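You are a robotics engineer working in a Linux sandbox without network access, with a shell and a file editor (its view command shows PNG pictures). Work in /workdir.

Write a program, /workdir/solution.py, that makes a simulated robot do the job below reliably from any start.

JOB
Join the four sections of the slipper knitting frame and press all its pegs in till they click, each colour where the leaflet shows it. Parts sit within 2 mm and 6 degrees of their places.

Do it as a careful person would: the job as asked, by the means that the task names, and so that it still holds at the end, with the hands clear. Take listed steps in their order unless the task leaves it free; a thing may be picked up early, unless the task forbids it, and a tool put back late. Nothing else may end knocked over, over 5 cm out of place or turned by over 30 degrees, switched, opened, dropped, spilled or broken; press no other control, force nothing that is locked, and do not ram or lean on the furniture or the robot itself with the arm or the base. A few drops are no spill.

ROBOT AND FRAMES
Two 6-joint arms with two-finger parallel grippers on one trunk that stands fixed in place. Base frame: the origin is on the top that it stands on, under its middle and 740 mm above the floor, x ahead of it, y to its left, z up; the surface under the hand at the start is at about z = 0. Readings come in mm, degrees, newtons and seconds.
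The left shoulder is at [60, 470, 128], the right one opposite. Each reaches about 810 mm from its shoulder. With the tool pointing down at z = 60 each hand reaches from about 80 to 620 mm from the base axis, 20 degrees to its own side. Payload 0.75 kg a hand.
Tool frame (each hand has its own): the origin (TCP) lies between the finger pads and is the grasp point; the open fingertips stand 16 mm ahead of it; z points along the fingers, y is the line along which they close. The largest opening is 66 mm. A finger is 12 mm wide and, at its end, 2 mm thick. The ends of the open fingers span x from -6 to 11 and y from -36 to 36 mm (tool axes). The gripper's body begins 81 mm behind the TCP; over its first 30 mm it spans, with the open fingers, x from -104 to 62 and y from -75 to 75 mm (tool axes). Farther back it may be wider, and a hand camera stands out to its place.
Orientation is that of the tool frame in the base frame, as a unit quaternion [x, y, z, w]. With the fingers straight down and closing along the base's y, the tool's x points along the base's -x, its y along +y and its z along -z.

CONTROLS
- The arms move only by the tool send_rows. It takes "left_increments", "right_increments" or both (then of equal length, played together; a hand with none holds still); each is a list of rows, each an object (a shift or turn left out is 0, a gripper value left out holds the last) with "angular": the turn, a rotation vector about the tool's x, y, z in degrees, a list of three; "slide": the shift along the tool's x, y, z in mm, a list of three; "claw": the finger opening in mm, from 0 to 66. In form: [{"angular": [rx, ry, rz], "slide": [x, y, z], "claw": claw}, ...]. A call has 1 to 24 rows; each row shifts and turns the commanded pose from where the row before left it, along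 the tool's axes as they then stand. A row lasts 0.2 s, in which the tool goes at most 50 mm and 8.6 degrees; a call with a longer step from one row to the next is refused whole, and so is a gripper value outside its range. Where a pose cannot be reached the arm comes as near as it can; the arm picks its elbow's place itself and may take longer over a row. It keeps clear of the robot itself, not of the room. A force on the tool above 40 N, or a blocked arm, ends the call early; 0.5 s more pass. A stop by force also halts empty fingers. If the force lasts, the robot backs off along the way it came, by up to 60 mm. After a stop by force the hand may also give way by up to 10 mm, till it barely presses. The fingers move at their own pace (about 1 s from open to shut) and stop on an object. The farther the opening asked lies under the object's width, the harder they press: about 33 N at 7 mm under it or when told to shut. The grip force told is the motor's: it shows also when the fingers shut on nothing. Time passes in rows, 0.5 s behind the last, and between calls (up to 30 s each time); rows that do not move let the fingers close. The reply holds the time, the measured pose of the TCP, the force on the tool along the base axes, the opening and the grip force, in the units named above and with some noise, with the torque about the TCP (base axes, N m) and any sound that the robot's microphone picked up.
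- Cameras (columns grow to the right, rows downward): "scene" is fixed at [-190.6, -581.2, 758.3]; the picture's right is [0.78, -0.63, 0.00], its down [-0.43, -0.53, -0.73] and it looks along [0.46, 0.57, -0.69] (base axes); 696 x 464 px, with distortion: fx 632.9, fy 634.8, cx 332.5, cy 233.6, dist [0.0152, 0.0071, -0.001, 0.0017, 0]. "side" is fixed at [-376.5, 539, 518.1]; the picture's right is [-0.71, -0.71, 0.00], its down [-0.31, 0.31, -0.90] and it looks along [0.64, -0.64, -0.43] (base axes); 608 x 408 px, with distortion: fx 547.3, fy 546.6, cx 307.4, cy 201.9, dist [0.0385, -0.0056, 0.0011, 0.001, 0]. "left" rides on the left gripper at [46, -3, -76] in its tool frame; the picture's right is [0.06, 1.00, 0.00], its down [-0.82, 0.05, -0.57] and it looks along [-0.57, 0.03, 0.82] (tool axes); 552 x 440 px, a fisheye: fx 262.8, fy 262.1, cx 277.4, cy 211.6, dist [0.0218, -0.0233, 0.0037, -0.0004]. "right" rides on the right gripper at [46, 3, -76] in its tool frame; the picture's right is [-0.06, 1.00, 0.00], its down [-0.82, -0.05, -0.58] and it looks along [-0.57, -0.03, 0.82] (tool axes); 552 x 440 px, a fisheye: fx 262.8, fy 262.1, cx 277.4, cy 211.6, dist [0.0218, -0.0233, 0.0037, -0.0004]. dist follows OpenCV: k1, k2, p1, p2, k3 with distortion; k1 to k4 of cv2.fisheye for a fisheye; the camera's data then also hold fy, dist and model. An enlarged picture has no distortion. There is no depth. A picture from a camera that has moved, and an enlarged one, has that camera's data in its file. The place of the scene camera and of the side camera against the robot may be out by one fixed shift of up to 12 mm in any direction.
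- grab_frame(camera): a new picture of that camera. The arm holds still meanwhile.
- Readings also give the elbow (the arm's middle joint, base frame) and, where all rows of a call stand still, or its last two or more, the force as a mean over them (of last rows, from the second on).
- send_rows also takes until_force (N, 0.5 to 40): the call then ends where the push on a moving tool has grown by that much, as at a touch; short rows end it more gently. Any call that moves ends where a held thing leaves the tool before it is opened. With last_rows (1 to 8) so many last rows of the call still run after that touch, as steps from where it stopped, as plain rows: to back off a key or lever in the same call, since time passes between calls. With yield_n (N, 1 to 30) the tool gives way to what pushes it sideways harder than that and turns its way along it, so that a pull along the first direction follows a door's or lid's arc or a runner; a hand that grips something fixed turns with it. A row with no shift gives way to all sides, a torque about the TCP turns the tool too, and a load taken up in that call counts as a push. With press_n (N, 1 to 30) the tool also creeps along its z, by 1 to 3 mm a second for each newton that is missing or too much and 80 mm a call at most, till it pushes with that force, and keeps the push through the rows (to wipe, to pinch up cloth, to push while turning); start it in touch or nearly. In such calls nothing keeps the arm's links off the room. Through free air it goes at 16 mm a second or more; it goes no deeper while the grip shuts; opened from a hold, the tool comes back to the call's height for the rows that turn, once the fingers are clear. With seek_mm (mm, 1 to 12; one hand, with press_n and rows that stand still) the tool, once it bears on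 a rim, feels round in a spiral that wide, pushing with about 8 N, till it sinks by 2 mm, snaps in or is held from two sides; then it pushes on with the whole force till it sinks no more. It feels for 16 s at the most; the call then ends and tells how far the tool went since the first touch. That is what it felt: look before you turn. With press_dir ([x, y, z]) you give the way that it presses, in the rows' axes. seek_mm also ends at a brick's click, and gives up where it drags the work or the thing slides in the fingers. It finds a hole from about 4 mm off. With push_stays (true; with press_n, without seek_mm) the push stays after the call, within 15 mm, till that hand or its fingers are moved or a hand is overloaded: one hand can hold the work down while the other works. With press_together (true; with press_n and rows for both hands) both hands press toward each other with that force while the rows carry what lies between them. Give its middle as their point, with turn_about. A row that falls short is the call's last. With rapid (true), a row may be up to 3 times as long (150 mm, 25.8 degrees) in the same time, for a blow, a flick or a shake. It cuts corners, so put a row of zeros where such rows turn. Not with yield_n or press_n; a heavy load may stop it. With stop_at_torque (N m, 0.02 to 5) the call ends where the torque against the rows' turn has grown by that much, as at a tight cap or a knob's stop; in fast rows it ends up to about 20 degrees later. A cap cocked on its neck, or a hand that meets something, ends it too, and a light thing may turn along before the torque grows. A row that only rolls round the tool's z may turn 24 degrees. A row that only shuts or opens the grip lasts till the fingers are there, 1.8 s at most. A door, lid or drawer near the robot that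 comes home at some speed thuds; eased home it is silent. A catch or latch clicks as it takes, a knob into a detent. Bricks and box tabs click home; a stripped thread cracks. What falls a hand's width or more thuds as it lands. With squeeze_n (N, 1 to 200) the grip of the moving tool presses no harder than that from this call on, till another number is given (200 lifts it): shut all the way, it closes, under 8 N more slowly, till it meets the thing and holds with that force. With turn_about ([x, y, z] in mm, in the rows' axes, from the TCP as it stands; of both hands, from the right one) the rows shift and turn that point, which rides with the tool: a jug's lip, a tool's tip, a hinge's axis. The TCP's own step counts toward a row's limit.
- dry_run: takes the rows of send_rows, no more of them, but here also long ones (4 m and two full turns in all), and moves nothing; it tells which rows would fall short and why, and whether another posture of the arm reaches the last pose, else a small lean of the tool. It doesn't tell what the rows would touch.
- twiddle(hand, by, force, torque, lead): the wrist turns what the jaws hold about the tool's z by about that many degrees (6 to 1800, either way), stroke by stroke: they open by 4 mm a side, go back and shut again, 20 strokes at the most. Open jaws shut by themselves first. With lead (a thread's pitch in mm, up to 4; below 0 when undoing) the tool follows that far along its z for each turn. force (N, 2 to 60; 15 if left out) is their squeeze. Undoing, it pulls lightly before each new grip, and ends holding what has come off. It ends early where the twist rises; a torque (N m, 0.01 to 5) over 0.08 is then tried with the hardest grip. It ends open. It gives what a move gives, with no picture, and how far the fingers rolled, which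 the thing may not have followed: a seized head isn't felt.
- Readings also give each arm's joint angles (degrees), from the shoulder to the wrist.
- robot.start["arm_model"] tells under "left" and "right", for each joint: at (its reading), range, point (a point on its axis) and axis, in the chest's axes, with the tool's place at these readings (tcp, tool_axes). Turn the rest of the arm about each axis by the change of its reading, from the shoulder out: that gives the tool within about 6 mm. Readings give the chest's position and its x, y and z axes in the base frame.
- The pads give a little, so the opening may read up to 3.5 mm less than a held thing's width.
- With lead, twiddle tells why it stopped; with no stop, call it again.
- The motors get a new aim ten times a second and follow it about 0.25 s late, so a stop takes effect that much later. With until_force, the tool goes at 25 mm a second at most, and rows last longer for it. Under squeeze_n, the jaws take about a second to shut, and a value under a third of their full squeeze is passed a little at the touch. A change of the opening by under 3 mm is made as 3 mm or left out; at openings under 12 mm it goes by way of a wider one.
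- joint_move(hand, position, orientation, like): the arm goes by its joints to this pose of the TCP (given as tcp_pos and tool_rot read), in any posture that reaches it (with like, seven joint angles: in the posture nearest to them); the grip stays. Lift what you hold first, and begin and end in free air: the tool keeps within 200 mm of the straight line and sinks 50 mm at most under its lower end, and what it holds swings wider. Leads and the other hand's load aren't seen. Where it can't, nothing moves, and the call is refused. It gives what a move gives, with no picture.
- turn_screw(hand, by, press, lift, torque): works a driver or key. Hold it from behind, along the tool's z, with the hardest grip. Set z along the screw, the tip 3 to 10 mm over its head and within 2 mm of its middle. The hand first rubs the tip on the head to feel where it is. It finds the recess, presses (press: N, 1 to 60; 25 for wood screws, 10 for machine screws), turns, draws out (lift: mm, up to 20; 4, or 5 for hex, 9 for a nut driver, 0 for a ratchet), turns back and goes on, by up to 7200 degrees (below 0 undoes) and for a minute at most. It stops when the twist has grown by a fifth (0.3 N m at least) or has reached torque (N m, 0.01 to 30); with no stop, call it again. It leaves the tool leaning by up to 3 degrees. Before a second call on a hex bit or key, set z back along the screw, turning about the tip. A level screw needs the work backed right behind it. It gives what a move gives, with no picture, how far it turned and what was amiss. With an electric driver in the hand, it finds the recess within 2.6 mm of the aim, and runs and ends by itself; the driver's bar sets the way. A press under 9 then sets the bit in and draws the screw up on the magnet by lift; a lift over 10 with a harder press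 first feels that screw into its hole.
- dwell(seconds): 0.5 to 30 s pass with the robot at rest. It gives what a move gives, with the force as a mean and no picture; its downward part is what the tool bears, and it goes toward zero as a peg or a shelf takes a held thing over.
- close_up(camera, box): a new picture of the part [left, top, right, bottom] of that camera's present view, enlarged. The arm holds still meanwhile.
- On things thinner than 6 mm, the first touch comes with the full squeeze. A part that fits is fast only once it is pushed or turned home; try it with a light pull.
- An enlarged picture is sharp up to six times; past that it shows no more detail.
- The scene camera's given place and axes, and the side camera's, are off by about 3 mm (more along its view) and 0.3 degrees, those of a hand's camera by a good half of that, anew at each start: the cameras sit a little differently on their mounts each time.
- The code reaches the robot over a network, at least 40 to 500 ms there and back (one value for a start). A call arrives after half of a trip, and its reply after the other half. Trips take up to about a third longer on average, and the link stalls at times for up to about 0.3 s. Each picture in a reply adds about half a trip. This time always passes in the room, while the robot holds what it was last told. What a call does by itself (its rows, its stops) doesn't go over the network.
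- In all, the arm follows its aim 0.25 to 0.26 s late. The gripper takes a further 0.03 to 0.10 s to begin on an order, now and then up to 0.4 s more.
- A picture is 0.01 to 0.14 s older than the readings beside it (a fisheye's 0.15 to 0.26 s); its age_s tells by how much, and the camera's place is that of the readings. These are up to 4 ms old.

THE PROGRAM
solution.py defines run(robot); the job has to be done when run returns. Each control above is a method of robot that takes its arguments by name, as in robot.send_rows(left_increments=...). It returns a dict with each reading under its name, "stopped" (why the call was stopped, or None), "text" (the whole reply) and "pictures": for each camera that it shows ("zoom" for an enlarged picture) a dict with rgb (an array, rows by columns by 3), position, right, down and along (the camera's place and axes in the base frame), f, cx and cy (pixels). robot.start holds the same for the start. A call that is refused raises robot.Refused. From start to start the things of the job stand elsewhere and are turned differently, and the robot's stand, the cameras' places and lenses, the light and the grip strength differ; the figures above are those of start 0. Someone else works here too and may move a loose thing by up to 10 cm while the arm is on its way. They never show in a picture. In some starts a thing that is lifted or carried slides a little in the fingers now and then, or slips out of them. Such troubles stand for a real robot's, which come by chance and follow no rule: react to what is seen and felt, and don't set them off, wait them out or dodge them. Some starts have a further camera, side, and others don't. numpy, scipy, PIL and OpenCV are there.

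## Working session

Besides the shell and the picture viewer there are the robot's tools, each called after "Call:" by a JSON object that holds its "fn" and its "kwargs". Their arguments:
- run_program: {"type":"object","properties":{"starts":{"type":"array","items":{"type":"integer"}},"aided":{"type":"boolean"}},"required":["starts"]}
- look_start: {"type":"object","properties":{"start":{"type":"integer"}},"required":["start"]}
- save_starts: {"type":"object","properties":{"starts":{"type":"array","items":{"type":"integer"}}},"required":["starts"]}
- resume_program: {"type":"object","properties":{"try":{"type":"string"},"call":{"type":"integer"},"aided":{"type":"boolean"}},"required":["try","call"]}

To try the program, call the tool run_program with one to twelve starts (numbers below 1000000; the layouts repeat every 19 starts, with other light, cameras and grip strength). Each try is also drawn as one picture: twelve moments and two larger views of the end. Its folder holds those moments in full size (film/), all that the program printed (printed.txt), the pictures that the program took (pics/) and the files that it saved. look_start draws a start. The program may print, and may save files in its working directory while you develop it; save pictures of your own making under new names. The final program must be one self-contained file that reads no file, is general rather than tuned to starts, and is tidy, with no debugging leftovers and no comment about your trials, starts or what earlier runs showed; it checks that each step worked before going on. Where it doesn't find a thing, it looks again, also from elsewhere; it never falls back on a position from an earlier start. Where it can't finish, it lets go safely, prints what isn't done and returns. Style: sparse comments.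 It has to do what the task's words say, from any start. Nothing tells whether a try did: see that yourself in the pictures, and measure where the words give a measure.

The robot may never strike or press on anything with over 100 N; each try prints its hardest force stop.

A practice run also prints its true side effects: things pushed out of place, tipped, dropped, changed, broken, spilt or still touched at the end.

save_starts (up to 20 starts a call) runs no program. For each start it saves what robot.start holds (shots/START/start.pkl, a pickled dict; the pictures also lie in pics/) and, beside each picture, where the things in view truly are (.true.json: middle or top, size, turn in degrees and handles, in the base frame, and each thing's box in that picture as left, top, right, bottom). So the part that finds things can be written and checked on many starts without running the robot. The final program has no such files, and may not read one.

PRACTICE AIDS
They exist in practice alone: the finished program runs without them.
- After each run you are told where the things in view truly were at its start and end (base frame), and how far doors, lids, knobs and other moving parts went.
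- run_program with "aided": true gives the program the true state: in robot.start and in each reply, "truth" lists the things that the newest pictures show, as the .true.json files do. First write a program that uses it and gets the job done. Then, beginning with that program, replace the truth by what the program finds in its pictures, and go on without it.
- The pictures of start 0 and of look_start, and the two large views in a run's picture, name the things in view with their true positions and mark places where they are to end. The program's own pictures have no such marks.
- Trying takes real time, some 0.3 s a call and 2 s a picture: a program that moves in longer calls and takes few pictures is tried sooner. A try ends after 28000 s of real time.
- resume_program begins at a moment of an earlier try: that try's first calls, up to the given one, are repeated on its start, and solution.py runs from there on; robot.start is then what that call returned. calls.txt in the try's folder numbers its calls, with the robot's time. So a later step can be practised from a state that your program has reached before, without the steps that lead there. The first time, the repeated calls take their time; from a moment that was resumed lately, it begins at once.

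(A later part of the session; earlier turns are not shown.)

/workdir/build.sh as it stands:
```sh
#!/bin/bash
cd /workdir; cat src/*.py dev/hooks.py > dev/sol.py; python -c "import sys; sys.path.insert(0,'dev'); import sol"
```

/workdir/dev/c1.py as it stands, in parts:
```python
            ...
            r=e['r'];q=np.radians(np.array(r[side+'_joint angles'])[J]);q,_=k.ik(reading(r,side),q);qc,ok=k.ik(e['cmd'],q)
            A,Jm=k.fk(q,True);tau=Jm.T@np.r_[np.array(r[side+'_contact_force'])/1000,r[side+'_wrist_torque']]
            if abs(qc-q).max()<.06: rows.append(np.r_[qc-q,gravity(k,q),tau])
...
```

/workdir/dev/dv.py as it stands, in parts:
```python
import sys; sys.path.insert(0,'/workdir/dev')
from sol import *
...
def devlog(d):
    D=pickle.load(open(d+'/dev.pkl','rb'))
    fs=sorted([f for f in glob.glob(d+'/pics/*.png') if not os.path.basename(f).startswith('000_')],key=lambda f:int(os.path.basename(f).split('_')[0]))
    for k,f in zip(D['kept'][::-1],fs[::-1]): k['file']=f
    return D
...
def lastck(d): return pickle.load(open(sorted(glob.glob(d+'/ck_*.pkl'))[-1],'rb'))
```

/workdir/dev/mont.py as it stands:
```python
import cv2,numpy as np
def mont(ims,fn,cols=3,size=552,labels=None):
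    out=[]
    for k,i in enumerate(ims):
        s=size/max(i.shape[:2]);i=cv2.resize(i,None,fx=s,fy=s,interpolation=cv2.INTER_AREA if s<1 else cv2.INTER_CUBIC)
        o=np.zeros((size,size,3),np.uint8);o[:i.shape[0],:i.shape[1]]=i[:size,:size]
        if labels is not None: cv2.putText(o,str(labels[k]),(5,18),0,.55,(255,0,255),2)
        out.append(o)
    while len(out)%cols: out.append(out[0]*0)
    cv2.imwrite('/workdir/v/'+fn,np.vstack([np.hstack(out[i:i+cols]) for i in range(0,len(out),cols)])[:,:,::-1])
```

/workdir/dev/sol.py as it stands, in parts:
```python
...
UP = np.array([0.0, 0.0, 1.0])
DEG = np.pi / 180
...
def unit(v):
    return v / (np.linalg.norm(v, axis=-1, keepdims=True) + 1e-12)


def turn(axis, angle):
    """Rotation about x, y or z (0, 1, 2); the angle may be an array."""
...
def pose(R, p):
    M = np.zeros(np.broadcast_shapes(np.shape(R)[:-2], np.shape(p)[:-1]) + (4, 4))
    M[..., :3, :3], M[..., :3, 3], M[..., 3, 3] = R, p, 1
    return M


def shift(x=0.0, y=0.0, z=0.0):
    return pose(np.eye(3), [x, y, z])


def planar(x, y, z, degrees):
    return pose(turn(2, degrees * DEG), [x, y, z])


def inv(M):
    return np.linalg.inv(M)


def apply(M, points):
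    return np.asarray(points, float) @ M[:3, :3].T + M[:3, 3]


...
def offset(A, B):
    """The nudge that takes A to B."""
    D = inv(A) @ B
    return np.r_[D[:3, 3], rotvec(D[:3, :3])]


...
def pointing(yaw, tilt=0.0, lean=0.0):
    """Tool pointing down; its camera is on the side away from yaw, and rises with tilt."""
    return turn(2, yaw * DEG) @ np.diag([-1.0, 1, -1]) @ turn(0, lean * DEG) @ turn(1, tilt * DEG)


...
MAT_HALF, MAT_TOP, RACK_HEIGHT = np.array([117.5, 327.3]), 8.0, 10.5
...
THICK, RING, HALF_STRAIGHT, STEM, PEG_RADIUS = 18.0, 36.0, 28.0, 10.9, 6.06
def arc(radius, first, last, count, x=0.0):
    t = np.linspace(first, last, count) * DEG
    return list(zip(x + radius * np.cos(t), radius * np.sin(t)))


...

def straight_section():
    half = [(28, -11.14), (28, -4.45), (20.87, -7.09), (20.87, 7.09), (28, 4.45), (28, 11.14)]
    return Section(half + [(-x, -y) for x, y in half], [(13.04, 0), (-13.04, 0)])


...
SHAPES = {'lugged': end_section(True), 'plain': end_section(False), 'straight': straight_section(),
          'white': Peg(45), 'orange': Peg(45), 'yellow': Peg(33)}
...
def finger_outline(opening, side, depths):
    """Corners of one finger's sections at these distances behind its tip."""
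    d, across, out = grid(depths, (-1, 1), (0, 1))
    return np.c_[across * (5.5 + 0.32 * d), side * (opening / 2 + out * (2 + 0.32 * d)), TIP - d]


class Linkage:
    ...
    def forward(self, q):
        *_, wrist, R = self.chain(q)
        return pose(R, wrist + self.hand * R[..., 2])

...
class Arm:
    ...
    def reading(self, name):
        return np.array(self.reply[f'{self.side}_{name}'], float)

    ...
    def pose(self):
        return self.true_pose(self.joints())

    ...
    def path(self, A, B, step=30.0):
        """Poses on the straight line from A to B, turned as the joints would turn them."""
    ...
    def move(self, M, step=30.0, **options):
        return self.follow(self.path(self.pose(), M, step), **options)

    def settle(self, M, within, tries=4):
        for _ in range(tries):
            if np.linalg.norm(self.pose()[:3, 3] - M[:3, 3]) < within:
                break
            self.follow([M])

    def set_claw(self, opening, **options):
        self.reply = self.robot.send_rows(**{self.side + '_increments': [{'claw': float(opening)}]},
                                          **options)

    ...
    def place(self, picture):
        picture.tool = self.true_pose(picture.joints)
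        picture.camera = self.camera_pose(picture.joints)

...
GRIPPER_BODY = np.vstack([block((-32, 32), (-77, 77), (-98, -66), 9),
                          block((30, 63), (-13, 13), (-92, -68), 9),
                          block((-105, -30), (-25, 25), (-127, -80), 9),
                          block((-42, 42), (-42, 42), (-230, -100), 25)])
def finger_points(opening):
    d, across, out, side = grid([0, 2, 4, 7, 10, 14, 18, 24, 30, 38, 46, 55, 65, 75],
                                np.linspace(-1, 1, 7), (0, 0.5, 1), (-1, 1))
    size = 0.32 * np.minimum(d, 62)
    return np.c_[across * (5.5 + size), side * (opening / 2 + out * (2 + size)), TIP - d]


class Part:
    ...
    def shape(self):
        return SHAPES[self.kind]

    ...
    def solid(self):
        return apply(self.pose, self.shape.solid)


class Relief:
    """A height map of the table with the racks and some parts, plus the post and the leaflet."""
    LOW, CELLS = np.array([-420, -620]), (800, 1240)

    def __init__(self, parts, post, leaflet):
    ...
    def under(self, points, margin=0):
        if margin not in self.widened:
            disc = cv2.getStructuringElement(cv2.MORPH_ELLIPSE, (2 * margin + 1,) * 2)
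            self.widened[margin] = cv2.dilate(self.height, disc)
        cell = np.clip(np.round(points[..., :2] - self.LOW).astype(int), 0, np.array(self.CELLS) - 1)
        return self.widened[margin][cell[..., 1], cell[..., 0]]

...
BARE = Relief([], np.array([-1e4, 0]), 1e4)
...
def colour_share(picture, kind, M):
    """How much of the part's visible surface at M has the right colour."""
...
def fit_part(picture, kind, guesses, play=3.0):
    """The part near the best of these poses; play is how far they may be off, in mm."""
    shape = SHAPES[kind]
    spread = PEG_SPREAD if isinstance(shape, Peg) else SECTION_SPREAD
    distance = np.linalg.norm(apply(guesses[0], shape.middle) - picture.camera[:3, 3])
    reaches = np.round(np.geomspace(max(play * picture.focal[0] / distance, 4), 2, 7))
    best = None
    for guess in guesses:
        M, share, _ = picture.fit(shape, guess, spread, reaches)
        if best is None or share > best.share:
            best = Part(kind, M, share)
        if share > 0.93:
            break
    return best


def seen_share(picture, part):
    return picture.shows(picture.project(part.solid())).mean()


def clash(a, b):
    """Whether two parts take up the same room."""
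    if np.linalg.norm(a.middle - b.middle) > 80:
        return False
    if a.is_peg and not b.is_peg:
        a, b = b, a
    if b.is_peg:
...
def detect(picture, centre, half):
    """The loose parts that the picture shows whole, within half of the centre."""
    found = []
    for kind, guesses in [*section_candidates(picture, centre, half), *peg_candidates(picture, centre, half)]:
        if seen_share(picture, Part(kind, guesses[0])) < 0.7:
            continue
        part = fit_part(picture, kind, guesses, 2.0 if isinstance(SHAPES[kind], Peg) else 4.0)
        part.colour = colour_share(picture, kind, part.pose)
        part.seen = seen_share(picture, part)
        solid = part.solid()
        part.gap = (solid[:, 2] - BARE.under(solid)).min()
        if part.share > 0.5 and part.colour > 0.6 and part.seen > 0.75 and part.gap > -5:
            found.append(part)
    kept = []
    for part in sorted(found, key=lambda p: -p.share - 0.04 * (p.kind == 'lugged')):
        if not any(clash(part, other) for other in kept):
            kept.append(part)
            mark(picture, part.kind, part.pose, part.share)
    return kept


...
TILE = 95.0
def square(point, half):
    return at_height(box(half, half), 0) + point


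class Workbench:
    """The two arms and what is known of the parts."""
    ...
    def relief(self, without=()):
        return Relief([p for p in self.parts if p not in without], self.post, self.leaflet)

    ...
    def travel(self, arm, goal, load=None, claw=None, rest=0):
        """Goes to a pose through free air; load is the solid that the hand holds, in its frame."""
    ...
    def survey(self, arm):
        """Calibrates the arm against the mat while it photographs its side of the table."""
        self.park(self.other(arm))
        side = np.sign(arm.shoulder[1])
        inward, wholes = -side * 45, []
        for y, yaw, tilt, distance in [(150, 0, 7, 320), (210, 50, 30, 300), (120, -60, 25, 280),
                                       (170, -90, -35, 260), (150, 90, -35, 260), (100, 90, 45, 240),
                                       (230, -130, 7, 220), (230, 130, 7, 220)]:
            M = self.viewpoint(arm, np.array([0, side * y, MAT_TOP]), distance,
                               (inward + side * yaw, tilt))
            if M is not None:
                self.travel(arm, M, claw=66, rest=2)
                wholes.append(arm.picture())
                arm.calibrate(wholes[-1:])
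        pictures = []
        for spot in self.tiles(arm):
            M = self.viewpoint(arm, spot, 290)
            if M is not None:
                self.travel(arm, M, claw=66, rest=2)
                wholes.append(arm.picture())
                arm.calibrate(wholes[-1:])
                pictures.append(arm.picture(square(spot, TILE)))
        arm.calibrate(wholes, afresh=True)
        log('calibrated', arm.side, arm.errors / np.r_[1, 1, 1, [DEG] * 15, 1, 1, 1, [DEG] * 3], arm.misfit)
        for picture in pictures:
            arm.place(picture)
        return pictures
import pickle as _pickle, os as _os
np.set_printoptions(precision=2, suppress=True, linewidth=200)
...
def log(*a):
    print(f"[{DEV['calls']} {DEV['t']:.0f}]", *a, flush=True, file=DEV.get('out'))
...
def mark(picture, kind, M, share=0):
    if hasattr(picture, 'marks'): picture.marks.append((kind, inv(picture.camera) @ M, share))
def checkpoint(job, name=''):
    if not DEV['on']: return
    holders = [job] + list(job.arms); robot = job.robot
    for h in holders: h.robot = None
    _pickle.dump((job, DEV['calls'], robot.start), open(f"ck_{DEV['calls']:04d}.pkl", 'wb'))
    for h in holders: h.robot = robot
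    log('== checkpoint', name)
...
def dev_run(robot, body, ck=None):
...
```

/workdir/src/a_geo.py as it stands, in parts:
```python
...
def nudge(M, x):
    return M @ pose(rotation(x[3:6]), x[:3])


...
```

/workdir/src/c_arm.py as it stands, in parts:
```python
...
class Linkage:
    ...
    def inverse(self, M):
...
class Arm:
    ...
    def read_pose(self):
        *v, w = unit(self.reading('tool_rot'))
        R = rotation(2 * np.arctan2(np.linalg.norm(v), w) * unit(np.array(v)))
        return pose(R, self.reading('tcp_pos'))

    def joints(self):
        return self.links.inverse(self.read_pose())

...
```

View /workdir/v/a.png

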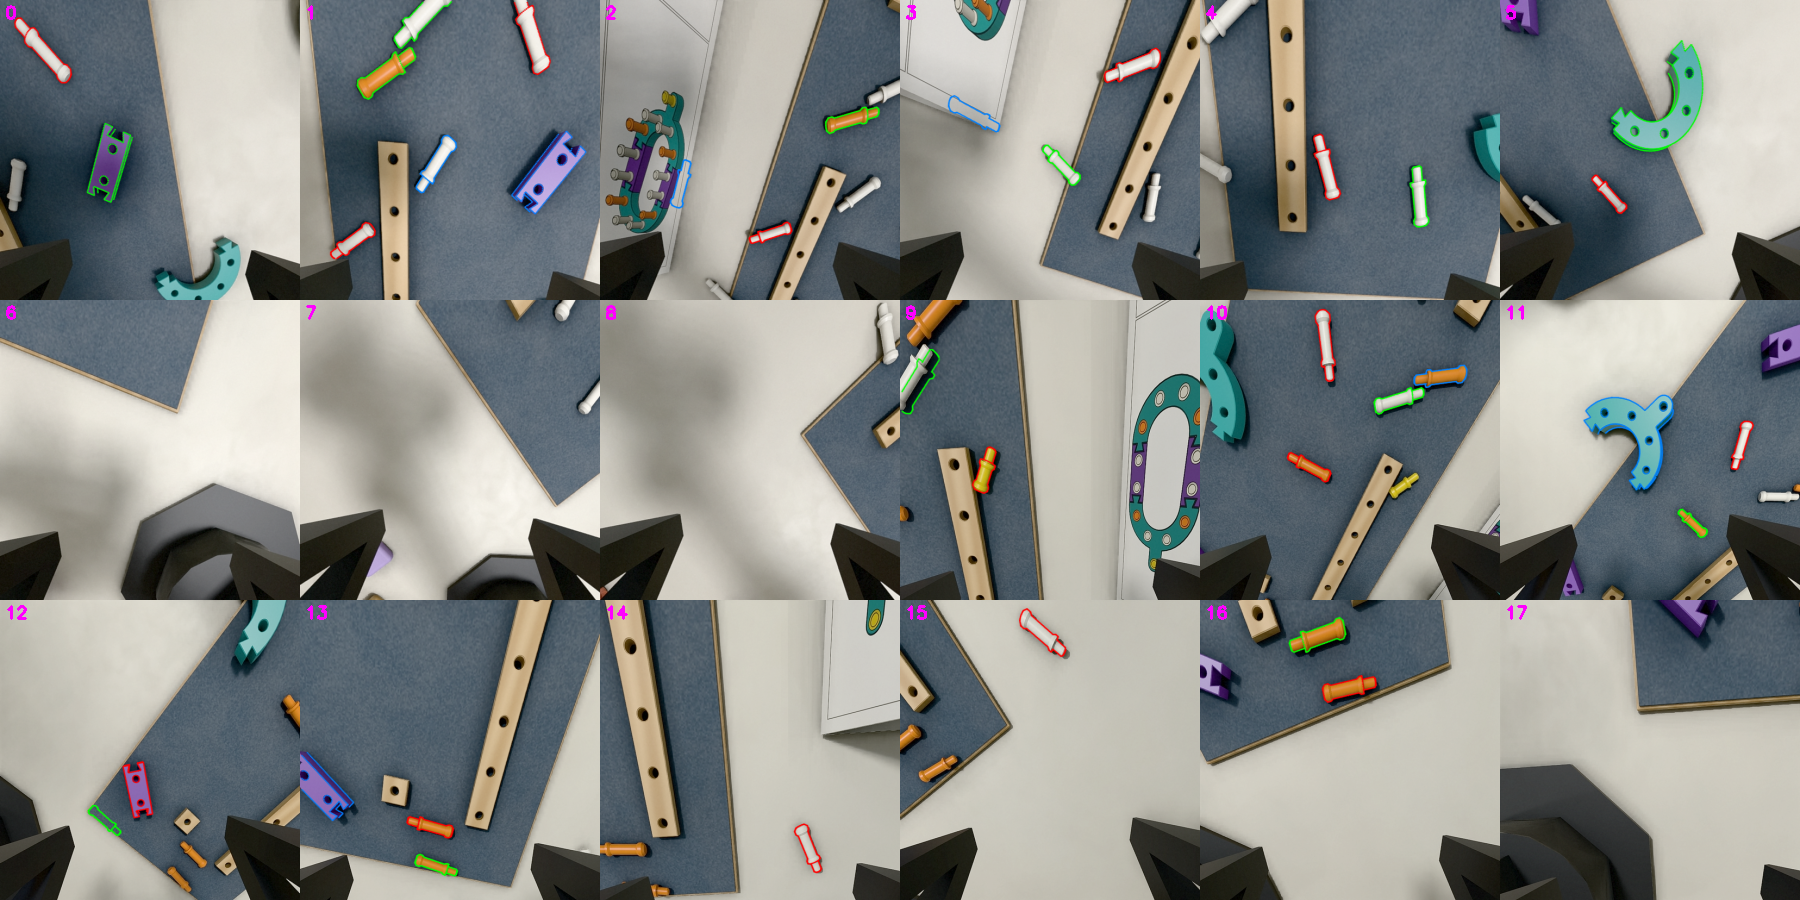

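```bash
cd /workdir; python - <<'E'
s=open('src/e_see.py').read()
s=s.replace("""        part.colour = colour_share(picture, kind, part.pose)
        part.seen = seen_share(picture, part)
        solid = part.solid()
        part.gap = (solid[:, 2] - BARE.under(solid)).min()
        if part.share > 0.5 and part.colour > 0.6 and part.seen > 0.75 and part.gap > -5:
""","""        if (part.share > 0.68 and colour_share(picture, kind, part.pose) > 0.6
                and seen_share(picture, part) > 0.75 and part.gap() > -5):
""")
s=s.replace("""            best = Part(kind, M, share)
        if share > 0.93:
            break
    return best
""","""            best = Part(kind, M, share)
        if share > 0.93:
            break
    return best


def follow_part(picture, kind, M, play=3.0):
    \"\"\"Refits a part that should still be at about M.\"\"\"
    part = fit_part(picture, kind, [M], play)
    if part.share < 0.8:
        moves = [shift(x, y) @ M for x, y in arc(play, 0, 300, 6)]
        part = max(part, fit_part(picture, kind, moves, play), key=lambda p: p.share)
    part.share *= colour_share(picture, kind, part.pose) > 0.5
    mark(picture, kind, part.pose, part.share)
    return part
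""")
open('src/e_see.py','w').write(s)
s=open('src/d_room.py').read()
s=s.replace("""        return apply(self.pose, self.shape.solid)
""","""        return apply(self.pose, self.shape.solid)

    def gap(self):
        \"\"\"How far it seems to float above the table, mat or racks.\"\"\"
        solid = self.solid()
        return (solid[:, 2] - BARE.under(solid)).min()
""")
open('src/d_room.py','w').write(s)
s=open('src/f_job.py').read()
s=s.replace("pictures.append(arm.picture(square(spot, TILE)))","pictures.append((arm.picture(square(spot, TILE)), spot))")
s=s.replace("""        for picture in pictures:
            arm.place(picture)
        return pictures
""","""        for picture, spot in pictures:
            arm.place(picture)
            self.note(picture, spot, TILE + 15)

    def note(self, picture, centre, half):
        \"\"\"Brings the list of loose parts up to date with a picture.\"\"\"
        for new in detect(picture, centre, half):
            rivals = [old for old in self.parts if clash(new, old)]
            if all(new.share > old.share - 0.1 and not old.fitted for old in rivals):
                self.parts = [p for p in self.parts if p not in rivals] + [new]
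""")
open('src/f_job.py','w').write(s)
E
cat > src/g_hand.py <<'E'


# ---------------------------------------------------------------- picking up and putting down

class Grasp:
    """The tool's pose in a part's frame, the part's width there, and how far to open for it."""

    def __init__(self, local, width, opening, aside=0.0, cost=0.0):
        self.local, self.width, self.opening, self.aside, self.cost = local, width, opening, aside, cost

    def tool(self, M):
        return M @ self.local @ shift(y=self.aside)


def tips_below(R, contact):
    """How far the fingertips reach below a point of the tool."""
    return -((finger_outline(9, 1, (0,)) * [1, 0, 1] - contact) @ R.T)[:, 2].min()


def upright_peg(M):
    """The same lying peg with its x axis pointing down as far as it can."""
    y = unit(np.cross(UP, M[:3, 2]))
    return pose(np.c_[np.cross(y, M[:3, 2]), y, M[:3, 2]], M[:3, 3])


def peg_hold(along, yaw, tilt, lean=0.0):
    """The tool at a lying peg's axis, with its tips just off the surface."""
    R = pointing(yaw, tilt, lean)
    contact = np.array([-3.4 * tilt / 45, 0, 10.5])
    level = pose(R, [along, 0, 0] - R @ contact + (tips_below(R, contact) - PEG_RADIUS + 0.2) * UP)
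    return pose(turn(1, -np.pi / 2), [0, 0, 0]) @ level


def holds(part):
    """The ways to hold a part from above, as (tool pose in its frame, width, cost)."""
    tilts = [(0, 0), (-15, 2), (15, 2), (-30, 5), (30, 5)]
    if part.is_peg:
        n = part.shape.length
        places = [(26, 0), (21, 1), (31, 1)] if n > 40 else [(20.5, 0)]
        for yaw in (0, 180):
            for tilt, tilt_cost in tilts:
                for lean, lean_cost in [(0, 0), (-14, 3), (14, 3)]:
                    for along, cost in places:
                        yield peg_hold(along, yaw, tilt, lean), 12.2, cost + tilt_cost + lean_cost
                yield peg_hold(n / 2, yaw + 90, tilt), n, 14 + tilt_cost
        return
    if part.kind == 'straight':
        places = [(x, 0, 0, 22.3, abs(x) / 8) for x in (0, -9, 9)]
    else:
        angles = (0, -25, 25, -45, 45) if part.kind == 'plain' else (-33, 33, -48, 48)
        places = [(RING * np.cos(a * DEG), RING * np.sin(a * DEG), a + 90, 23.5, abs(a) / 15) for a in angles]
        places += [(56, 0, 0, 18, 4)] if part.kind == 'lugged' else []
    for x, y, direction, width, cost in places:
        for yaw in (0, 180):
            for tilt, tilt_cost in tilts:
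                R, contact = pointing(direction + yaw, tilt), np.array([0, 0, 9.0])
                height = tips_below(R, contact) + 3.5
                yield pose(R, [x, y, height] - R @ contact), width, cost + 2 * tilt_cost


class Handler(Workbench):
    HOVER = 45.0

    def crowding(self, relief, M, opening):
        """A cost for fingers that come down on or close to something."""
        points = apply(M, finger_points(opening))
        floor = BARE.under(points, 0).clip(0, MAT_TOP)
        return sum(cost * np.clip((relief.under(points, margin) - np.maximum(points[:, 2], floor)).max() / 3, 0, 1)
                   + 0 for margin, cost in [(0, 25), (1, 8), (3, 4)]) + 8 * max(0, (floor - points[:, 2]).max() - 1.5)

    def reach_cost(self, arm, relief, M):
        margin = arm.margin(np.array([M, M @ shift(z=-self.HOVER), shift(z=35) @ M])).min()
        if margin < 1:
            return np.inf
        room = relief.room(apply(M, GRIPPER_BODY), 5)
        return np.inf if room < 2 else 0.3 * max(0, 12 - margin) + 0.4 * max(0, 14 - room)

    def best_grasp(self, arm, part, ways, goals=()):
        """The cheapest of these ways to take the part such that it can be put at one of the goals."""
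        around = self.relief(without=[part])
        saved, around.leaflet = around.leaflet, max(around.leaflet, part.solid()[:, 0].max() + 8)
        best = None
        for local, width, cost in sorted(ways, key=lambda way: way[2]):
            if best is not None and cost >= best.cost:
                break
            cost += self.reach_cost(arm, around, part.pose @ local)
            goal = None
            if goals and cost < np.inf:
                extra, k = min((self.reach_cost(arm, around, M @ local) + c, k) for k, (M, c) in enumerate(goals))
                cost, goal = cost + extra, goals[k][0]
            if cost == np.inf:
                continue
            for spare, aside, tight in [(14, 0, 0), (9, 0, 1.5), (9, -2, 4), (9, 2, 4), (5, 0, 5), (6, -2.5, 9), (6, 2.5, 9)]:
                grasp = Grasp(local, width, width + spare, aside)
                grasp.cost = cost + tight + self.crowding(around, grasp.tool(part.pose), grasp.opening)
                grasp.goal = goal
                if best is None or grasp.cost < best.cost:
                    best = grasp
        return best

    def refit(self, arm, part, play=3.0):
        """Looks closely at a part from where the hand is; says whether it is still there."""
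        picture = arm.picture(part.middle + 1.5 * (part.solid() - part.middle))
        found = follow_part(picture, part.kind, part.pose, play)
        log('  refit', part.kind, round(found.share, 2), found.middle, found.middle - part.middle)
        if found.share < 0.6:
            return False
        part.pose = upright_peg(found.pose) if part.is_peg and found.pose[2, 2] < 0.8 else found.pose
        return True

    def in_hand(self, arm, kind, local, picture=None, play=3.0):
        """Where the held part is in the tool's frame, or None if it is not seen there."""
        if picture is None:
            solid = apply(arm.pose() @ local, SHAPES[kind].solid)
            picture = arm.picture(solid.mean(0) + 1.3 * (solid - solid.mean(0)))
        found = follow_part(picture, kind, picture.tool @ local, play)
        log('  in hand', kind, round(found.share, 2), offset(local, inv(picture.tool) @ found.pose) / [1, 1, 1, DEG, DEG, DEG])
        return inv(picture.tool) @ found.pose if found.share > 0.55 else None

    def take(self, arm, part, grasp):
        """Picks the part up; gives its pose in the tool's frame, or None."""
        log('take', part.kind, part.middle, arm.side, 'cost', round(grasp.cost, 1), grasp.opening, grasp.aside)
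        self.travel(arm, grasp.tool(part.pose) @ shift(z=-self.HOVER), claw=grasp.width + 20, rest=2)
        if not self.refit(arm, part):
            return None
        M = grasp.tool(part.pose)
        above = shift(z=13 if part.is_peg else 18) @ M
        arm.move(above, claw=grasp.opening)
        arm.settle(above, 1.0)
        arm.move(M, step=5)
        log('  at grasp', offset(M, arm.pose()) / [1, 1, 1, DEG, DEG, DEG], arm.reading('contact_force'))
        arm.settle(M, 1.0, 2)
        log('  at grasp', offset(M, arm.pose()) / [1, 1, 1, DEG, DEG, DEG], arm.reading('contact_force'))
        arm.set_claw(0)
        local = inv(arm.pose()) @ part.pose
        local[1, 3] = inv(grasp.local)[1, 3]
        arm.move(shift(z=30) @ arm.pose(), step=10, rest=1)
        log('  opening', arm.reading('opening'), arm.reading('gripper_force'))
        return self.in_hand(arm, part.kind, local)

    def put(self, arm, part, local, goal, width):
        M = goal @ inv(local)
        self.parts.remove(part)
        self.travel(arm, shift(z=30) @ M, load=apply(local, part.shape.solid[::3]))
        self.parts.append(part)
        arm.move(shift(z=6) @ M, step=12)
        arm.settle(shift(z=6) @ M, 1.5, 2)
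        arm.move(shift(z=-0.5) @ M, step=3)
        log('  down', offset(M, arm.pose()) / [1, 1, 1, DEG, DEG, DEG], arm.reading('contact_force'))
        part.pose = shift(z=goal[2, 3] - (arm.pose() @ local)[2, 3]) @ arm.pose() @ local
        arm.set_claw(width + 12)
        arm.move(shift(z=20) @ arm.pose(), step=10)
        arm.move(M @ shift(z=-self.HOVER), rest=2, claw=width + 20)
        return self.refit(arm, part)
E
./build.sh; cat > solution.py <<'E'
import sys; sys.path.insert(0,'/workdir/dev')
from sol import *
def body(robot,job):
    job=Handler(robot)
    for arm in job.arms: job.survey(arm)
    for p in job.parts: log(p.kind,p.middle,round(p.share,2))
    checkpoint(job,'surveyed')
    arm=job.arms[1]
    lug=[p for p in job.parts if p.kind=='lugged'][0]
    goal=planar(-72,-110,MAT_TOP,90)
    g=job.best_grasp(arm,lug,holds(lug),[(goal,0)])
    local=job.take(arm,lug,g);job.put(arm,lug,local,goal,g.width)
    checkpoint(job,'lugged')
def run(robot): dev_run(robot,body)
E
```

```text
(no output)
```

Call:
{"fn": "run_program", "kwargs": {"starts": [0]}}

```text
start 0: the program ran to its end; ended at 237 s after 120 calls; force stops 0; side effects: none; picture: runs/011_start0/film.png
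truly, at the start (base frame, mm): lugged frame end middle [157.0, -76.0, 17.0], turned 80.0 degrees; plain frame end middle [153.0, 195.0, 16.0], turned 105.0 degrees; straight frame section middle [192.0, -271.0, 17.0], turned -38.0 degrees; straight frame section middle [219.0, 68.0, 17.0], turned -124.0 degrees; orange frame peg middle [268.0, -109.0, 14.0], turned -90.0 degrees; white frame peg middle [380.0, 131.0, 14.0], turned 126.0 degrees; white frame peg middle [246.0, -16.0, 14.0], turned -147.0 degrees; orange frame peg middle [298.0, -285.0, 14.0], turned -93.0 degrees; white frame peg middle [315.0, 217.0, 14.0], turned -162.0 degrees; white frame peg middle [412.0, 218.0, 9.0], turned 66.0 degrees; orange frame peg middle [346.0, 12.0, 14.0], turned 122.0 degrees; white frame peg middle [238.0, 234.0, 14.0], turned -166.0 degrees; white frame peg middle [309.0, 67.0, 14.0], turned 147.0 degrees; orange frame peg middle [312.0, -324.0, 14.0], turned -98.0 degrees; white frame peg middle [321.0, -19.0, 14.0], turned 131.0 degrees; white frame peg middle [469.0, -297.0, 6.0], turned 113.0 degrees
truly, at the end (base frame, mm): lugged frame end middle [207.0, -81.0, 20.0], turned 90.0 degrees; plain frame end middle [153.0, 195.0, 16.0], turned 105.0 degrees; straight frame section middle [192.0, -271.0, 17.0], turned -38.0 degrees; straight frame section middle [219.0, 68.0, 17.0], turned -124.0 degrees; orange frame peg middle [268.0, -108.0, 16.0], turned -133.0 degrees; white frame peg middle [381.0, 131.0, 14.0], turned 126.0 degrees; white frame peg middle [246.0, -16.0, 14.0], turned -147.0 degrees; orange frame peg middle [298.0, -285.0, 14.0], turned -93.0 degrees; white frame peg middle [315.0, 217.0, 14.0], turned -162.0 degrees; white frame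 peg middle [412.0, 218.0, 9.0], turned 66.0 degrees; orange frame peg middle [346.0, 12.0, 14.0], turned 122.0 degrees; white frame peg middle [238.0, 234.0, 14.0], turned -166.0 degrees; white frame peg middle [309.0, 67.0, 14.0], turned 147.0 degrees; orange frame peg middle [312.0, -324.0, 14.0], turned -98.0 degrees; white frame peg middle [321.0, -19.0, 14.0], turned 131.0 degrees; white frame peg middle [469.0, -297.0, 6.0], turned 113.0 degrees
real 231 calls 120 t 236.9
```

```bash
cd /workdir; d=$(ls -d runs/* | tail -1); echo $d; grep -v "  mat " $d/log.txt
```

```text
runs/011_start0
[48 84] calibrated left [12.16 -6.08  0.03  0.14  0.35 -0.65 -0.02 -0.5   0.36  1.82  1.95 -1.94  0.    0.01 -0.01  0.17  0.11  0.06  1.25  1.87 -1.74 -0.24  0.01 -0.02] [0.45 0.41 0.58 0.72 0.73 0.75 0.17 0.58 0.52 0.37 0.33 0.28 0.39 0.33 0.37 0.27 0.34]
[96 187] calibrated right [ 2.36 -1.53 -2.3  -0.05 -0.24  0.75  0.3  -0.29  0.91 -3.76 -1.36 -5.53  0.    0.04  0.03 -0.07 -0.18  0.08  0.8   0.37 -0.84 -0.01  0.2   0.1 ] [0.8  0.41 0.61 0.16 0.75 0.48 0.77 0.99 0.49 0.73 0.21 0.19 0.75 0.42 0.21 0.24 0.53]
[96 187] straight [-60.48  73.48  15.36] 0.91
[96 187] white [27.89 70.39 13.49] 1.0
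[96 187] white [129.28 224.44   8.34] 0.77
[96 187] white [ 33.74 224.95  13.62] 1.0
[96 187] white [ 99.   134.37  12.35] 0.95
[96 187] white [-42.59 242.42  13.54] 1.0
[96 187] plain [-127.49  201.93   14.32] 0.89
[96 187] white [ 40.45 -15.8   12.  ] 0.98
[96 187] orange [68.95 18.   12.38] 0.97
[96 187] yellow [ 84.66 -77.12  14.76] 0.82
[96 187] orange [  -7.67 -103.8    11.61] 1.0
[96 187] white [-33.56  -8.58  12.19] 0.98
[96 187] lugged [-122.84  -76.69   16.15] 0.9
[96 187] straight [ -88.16 -266.55   14.66] 0.95
[96 187] white [ 188.41 -289.58    4.81] 0.87
[96 187] orange [  29.73 -318.89   12.83] 1.0
[96 187] orange [  20.63 -280.47   12.89] 0.99
[96 187] == checkpoint surveyed
[96 187] take lugged [-122.84  -76.69   16.15] right cost 2.2 37.5 0
[100 215]   refit lugged 0.94 [-123.81  -77.21   16.3 ] [-0.97 -0.52  0.15]
[106 222]   at grasp [-1.07 -4.4  -3.52  0.43 -0.55  0.23] [0.8 0.5 2.2]
[108 224]   at grasp [ 1.76  2.28  0.87 -0.18  0.34 -0.25] [ 1.2  4.9 -2. ]
[110 227]   opening 22.1 32.7
[111 227]   in hand lugged 0.88 [-2.19 -4.01 -0.14  0.46 -0.55  5.5 ]
[116 233]   down [-1.51 -1.1  -3.86  0.05 -0.19 -0.17] [-2.3 -2.2 11.9]
[120 237]   refit lugged 0.97 [-73.3  -82.14  19.92] [-0.78 -0.67  2.85]
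[120 237] == checkpoint lugged
```

```bash
cd /workdir; cat > dev/t6.py <<'E'
from dv import *
d=sys.argv[1];side=sys.argv[2];a,b=int(sys.argv[3]),int(sys.argv[4]);D=devlog(d);job=lastck(d)[0];arm=job.arms[side=='right']
def rd(r): arm.reply=r;return arm.read_pose()
last=None
for n,name,kw,r in D['calls']:
    if name!='send_rows': continue
    if last is not None and a<=n<=b and side+'_increments' in kw:
        M0=rd(last);q0=arm.joints();M=M0.copy()
        for row in kw[side+'_increments']: M=nudge(M,np.r_[row.get('slide',[0,0,0]),np.array(row.get('angular',[0,0,0]))*DEG])
        qc=arm.links.inverse(M);M1=rd(r);q1=arm.joints()
        print(n,r['t'],len(kw[side+'_increments']),'cmd',(qc-q0)/DEG,'got',(q1-q0)/DEG,'F',r[side+'_contact_force'],r['stopped'] or '')
    last=r
print(last['text'][-600:])
E
cd dev; python t6.py ../runs/011_start0 right 97 120
```

```text
97 208.7 24 cmd [ 53.42  28.21  -3.43  -9.01 -24.2  -58.11] got [ 53.39  27.97  -2.17  -8.96 -23.93 -57.51] F [-0.8, -2.6, -1.6] 
98 214.2 24 cmd [ 14.33  33.44 -22.24  -7.21 -11.79 -97.98] got [ 14.27  33.76 -22.7   -7.44 -11.37 -97.93] F [-0.7, -3.9, 0.0] 
99 215.3 2 cmd [ 0. -0.  0. -0. -0. -0.] got [ 0.12  0.06 -0.16 -0.03 -0.01 -0.02] F [-1.1, -4.3, 0.4] 
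101 217.0 1 cmd [-0.7   1.    2.41 -0.75 -4.99  0.85] got [-0.01  1.02  1.43 -0.84 -4.79  0.19] F [-0.2, 0.5, 2.2] 
102 217.9 1 cmd [-0.13 -0.01  0.36  0.33 -0.19  0.3 ] got [-0.33  0.09  0.54  0.16 -0.44  0.14] F [1.0, 1.1, 0.9] 
103 218.8 1 cmd [ 0.77 -1.33 -0.78 -0.32  0.6   0.16] got [ 0.44 -0.4   0.13 -0.35  0.5   0.49] F [0.4, -0.4, -2.1] 
104 219.7 1 cmd [-0.79  1.55 -0.31  0.51 -0.61 -0.69] got [-0.08  0.07 -0.1   0.16 -0.36 -0.04] F [-1.5, -4.1, 0.8] 
105 220.6 1 cmd [-0.16  0.23 -0.2   0.12  0.46 -0.3 ] got [-0.3   0.5  -0.27  0.3   0.28 -0.31] F [-0.6, -4.8, -0.3] 
106 222.1 4 cmd [ 0.14  1.6   1.9  -0.8  -3.58  1.03] got [-0.1   1.47  0.6  -0.19 -3.11  0.33] F [0.8, 0.5, 2.2] 
107 223.0 1 cmd [ 0.81  0.11  0.72 -0.37 -0.11  0.34] got [ 0.29  0.18  0.58 -0.59 -0.15  0.41] F [0.5, 0.2, 0.6] 
108 223.9 1 cmd [-0.61 -1.3   0.13  0.48  0.4  -0.44] got [-0.02 -0.21  0.6  -0.01  0.08 -0.1 ] F [1.2, 4.9, -2.0] 
109 225.0 1 cmd [0. 0. 0. 0. 0. 0.] got [-0.08 -0.04  0.05  0.37 -0.21 -0.18] F [0.6, 3.5, -0.4] 
110 226.7 5 cmd [-0.01 -3.04 -2.72  0.6   5.08 -1.06] got [-0.02 -2.68 -1.99  0.33  5.13 -0.26] F [-0.3, 0.9, -4.0] 
112 228.8 4 cmd [-10.84   5.86  -7.78   8.96   5.38 -20.55] got [-10.89   4.75  -8.06   9.37   5.72 -20.78] F [-2.4, -3.7, -1.1] 
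113 230.1 3 cmd [ 0.06  2.11  2.59 -0.55 -4.61  0.61] got [-0.04  1.74  1.85  0.01 -4.04 -0.37] F [0.6, 0.6, 1.3] 
114 230.9 1 cmd [ 0.67  0.36  0.16 -0.33 -0.2   0.62] got [ 0.5   0.19  0.11 -0.64 -0.35  0.76] F [-0.3, -0.1, 4.2] 
115 231.9 1 cmd [-0.96  0.17  0.04  0.57  0.52 -0.51] got [-0.27  0.12 -0.05  0.37  0.29 -0.2 ] F [-1.7, -0.4, 4.9] 
116 233.2 3 cmd [-0.13  0.69  0.49 -0.06 -1.55  0.06] got [-0.04  0.44 -0.07  0.15 -0.48 -0.14] F [-2.3, -2.2, 11.9] 
117 234.3 1 cmd [0. 0. 0. 0. 0. 0.] got [-0.24  0.69  0.47 -0.11 -0.82  0.06] F [-0.8, 0.9, 4.3] 
118 235.7 3 cmd [-0.   -3.14 -1.94  0.01  3.6  -0.03] got [-0.08 -2.   -0.87  0.01  3.22  0.17] F [1.7, 1.1, -1.8] 
119 236.9 3 cmd [ 0.85 -2.43 -2.6  -0.31  4.44 -0.06] got [ 0.65 -2.11 -2.7  -0.23  4.33 -0.04] F [0.1, -0.3, -2.4] 
eft_joint angles: [-3.1, -32.2, 0.0, 118.4, 1.9, 91.0, -4.6]
left_elbow: [-49.0, 464.1, 414.1]
right_tcp_pos: [221.9, -85.0, 73.9]
right_tool_rot: [0.92, -0.392, -0.026, 0.011]
right_contact_force: [0.1, -0.3, -2.4]
right_mean force: [0.27, -0.15, -1.95]
right_wrist_torque: [0.07, 0.04, -0.02]
right_opening: 43.2
right_gripper_force: 0.0
right_joint angles: [65.8, 17.7, 0.0, 96.3, 3.1, 67.3, -69.3]
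right_elbow: [121.0, -335.1, 396.1]
right joints allow a turn about the tool's z of: [240.0, -100.0]
chest position: [0.1, 0.1, 128.0]
chest axes: [[1.0, 0.0, 0.0], [0.0, 1.0, 0.0], [0.0, 0.0, 1.0]]
```

```bash
cd /workdir; cat > solution.py <<'E'
import sys; sys.path.insert(0,'/workdir/dev')
from sol import *
import pickle
def body(robot,job):
    job=Workbench(robot);A=job.arms;rng=np.random.default_rng(1);rec=[]
    for arm,y,t,yaw in zip(A,(170,-170),(0,45),(-60,60)):
        job.travel(arm,pose(pointing(yaw,t),[-40,y,110]),rest=3)
    for a in A: a.reply=A[1].reply;a.q0=a.joints();a.last=a.links.forward(a.q0)
    def play(tag,seq):
        kw={}
        for a in A:
            rows=[]
            for d in seq:
                M=a.links.forward(a.q0+d*DEG);x=offset(a.last,M);a.last=M
                rows.append({'slide':x[:3].tolist(),'angular':(x[3:]/DEG).tolist()})
            kw[a.side+'_increments']=rows
        r=robot.send_rows(**kw)
        for a in A: a.reply=r
        F=[a.reading('mean force') if a.side+'_mean force' in r else a.reading('contact_force') for a in A]
        rec.append((tag,r['t'],np.array(seq),[(a.joints()-a.q0)/DEG for a in A],[np.r_[f,a.reading('wrist_torque')] for a,f in zip(A,F)],[a.reading('joint angles') for a in A]))
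    d=np.zeros(6)
    for k in range(36):
        d=np.clip(d+rng.uniform(-1.6,1.6,6),-2.5,2.5);play('A',[d]);play('A2',[d,d])
    for k in range(24):
        d=rng.uniform(-.7,.7,6);amp=np.array([.6,1.1,1.0,.5,.5,.5])
        play('B',[d+amp*s for s in (1,1,-.85,-.85,.7,.7,-.55,-.55,.4,.4,-.25,-.25,0,0,0)])
    d=np.zeros(6)-1.5;play('C0',[d,d]);d=d+2.2;play('C0',[d,d,d])
    for k in range(30):
        d=d+.04;play('C',[d,d])
    pickle.dump((rec,[(a.links,a.q0) for a in A]),open('servo.pkl','wb'))
def run(robot): dev_run(robot,body)
E
```

```text
(no output)
```

Call:
{"fn": "run_program", "kwargs": {"starts": [0,8]}}

```text
start 0: the program ran to its end; ended at 206 s after 130 calls; force stops 0; side effects: none; picture: runs/012_start0/film.png
truly, at the start (base frame, mm): lugged frame end middle [157.0, -76.0, 17.0], turned 80.0 degrees; plain frame end middle [153.0, 195.0, 16.0], turned 105.0 degrees; straight frame section middle [192.0, -271.0, 17.0], turned -38.0 degrees; straight frame section middle [219.0, 68.0, 17.0], turned -124.0 degrees; orange frame peg middle [268.0, -109.0, 14.0], turned -90.0 degrees; white frame peg middle [380.0, 131.0, 14.0], turned 126.0 degrees; white frame peg middle [246.0, -16.0, 14.0], turned -147.0 degrees; orange frame peg middle [298.0, -285.0, 14.0], turned -93.0 degrees; white frame peg middle [315.0, 217.0, 14.0], turned -162.0 degrees; white frame peg middle [412.0, 218.0, 9.0], turned 66.0 degrees; orange frame peg middle [346.0, 12.0, 14.0], turned 122.0 degrees; white frame peg middle [238.0, 234.0, 14.0], turned -166.0 degrees; white frame peg middle [309.0, 67.0, 14.0], turned 147.0 degrees; orange frame peg middle [312.0, -324.0, 14.0], turned -98.0 degrees; white frame peg middle [321.0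, -19.0, 14.0], turned 131.0 degrees; white frame peg middle [469.0, -297.0, 6.0], turned 113.0 degrees
truly, at the end (base frame, mm): lugged frame end middle [157.0, -76.0, 17.0], turned 80.0 degrees; plain frame end middle [153.0, 195.0, 16.0], turned 105.0 degrees; straight frame section middle [192.0, -271.0, 17.0], turned -38.0 degrees; straight frame section middle [219.0, 68.0, 17.0], turned -124.0 degrees; orange frame peg middle [268.0, -109.0, 14.0], turned -90.0 degrees; white frame peg middle [380.0, 131.0, 14.0], turned 126.0 degrees; white frame peg middle [246.0, -16.0, 14.0], turned -147.0 degrees; orange frame peg middle [298.0, -285.0, 14.0], turned -93.0 degrees; white frame peg middle [315.0, 217.0, 14.0], turned -162.0 degrees; white frame peg middle [412.0, 218.0, 9.0], turned 66.0 degrees; orange frame peg middle [346.0, 12.0, 14.0], turned 122.0 degrees; white frame peg middle [238.0, 234.0, 14.0], turned -166.0 degrees; white frame peg middle [309.0, 67.0, 14.0], turned 147.0 degrees; orange frame peg middle [312.0, -324.0, 14.0], turned -98.0 degrees; white frame peg middle [321.0, -19.0, 14.0], turned 131.0 degrees; white frame peg middle [469.0, -297.0, 6.0], turned 113.0 degrees
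real 126 calls 130 t 205.4

start 8: the program ran to its end; ended at 221 s after 130 calls; force stops 0; side effects: none; picture: runs/012_start8/film.png
truly, at the start (base frame, mm): lugged frame end middle [106.0, 229.0, 16.0], turned -95.0 degrees; plain frame end middle [215.0, 117.0, 17.0], turned -101.0 degrees; straight frame section middle [144.0, -75.0, 17.0], turned 146.0 degrees; straight frame section middle [153.0, 21.0, 17.0], turned 170.0 degrees; orange frame peg middle [306.0, 331.0, 14.0], turned 88.0 degrees; white frame peg middle [251.0, -98.0, 14.0], turned 96.0 degrees; white frame peg middle [334.0, 53.0, 14.0], turned -155.0 degrees; orange frame peg middle [237.0, -166.0, 14.0], turned 96.0 degrees; white frame peg middle [332.0, -19.0, 14.0], turned -171.0 degrees; white frame peg middle [354.0, 328.0, 11.0], turned -43.0 degrees; orange frame peg middle [170.0, -261.0, 14.0], turned 165.0 degrees; white frame peg middle [259.0, 371.0, 13.0], turned -14.0 degrees; white frame peg middle [319.0, 154.0, 14.0], turned -175.0 degrees; orange frame peg middle [260.0, -130.0, 14.0], turned -135.0 degrees; white frame peg middle [141.0, 71.0, 14.0], turned 124.0 degrees; white frame peg middle [285.0, -327.0, 6.0], turned -175.0 degrees
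truly, at the end (base frame, mm): lugged frame end middle [30.0, 259.0, 9.0], turned -100.0 degrees; plain frame end middle [215.0, 117.0, 17.0], turned -101.0 degrees; straight frame section middle [144.0, -75.0, 17.0], turned 146.0 degrees; straight frame section middle [153.0, 21.0, 17.0], turned 170.0 degrees; orange frame peg middle [306.0, 331.0, 14.0], turned 88.0 degrees; white frame peg middle [251.0, -98.0, 14.0], turned 96.0 degrees; white frame peg middle [334.0, 53.0, 14.0], turned -155.0 degrees; orange frame peg middle [237.0, -166.0, 14.0], turned 96.0 degrees; white frame peg middle [332.0, -19.0, 14.0], turned -171.0 degrees; white frame peg middle [354.0, 328.0, 11.0], turned -42.0 degrees; orange frame peg middle [170.0, -261.0, 14.0], turned 165.0 degrees; white frame peg middle [259.0, 371.0, 13.0], turned -14.0 degrees; white frame peg middle [319.0, 154.0, 14.0], turned -175.0 degrees; orange frame peg middle [260.0, -130.0, 14.0], turned -135.0 degrees; white frame peg middle [141.0, 71.0, 14.0], turned 124.0 degrees; white frame peg middle [285.0, -327.0, 6.0], turned -175.0 degrees
real 136 calls 130 t 220.8
```

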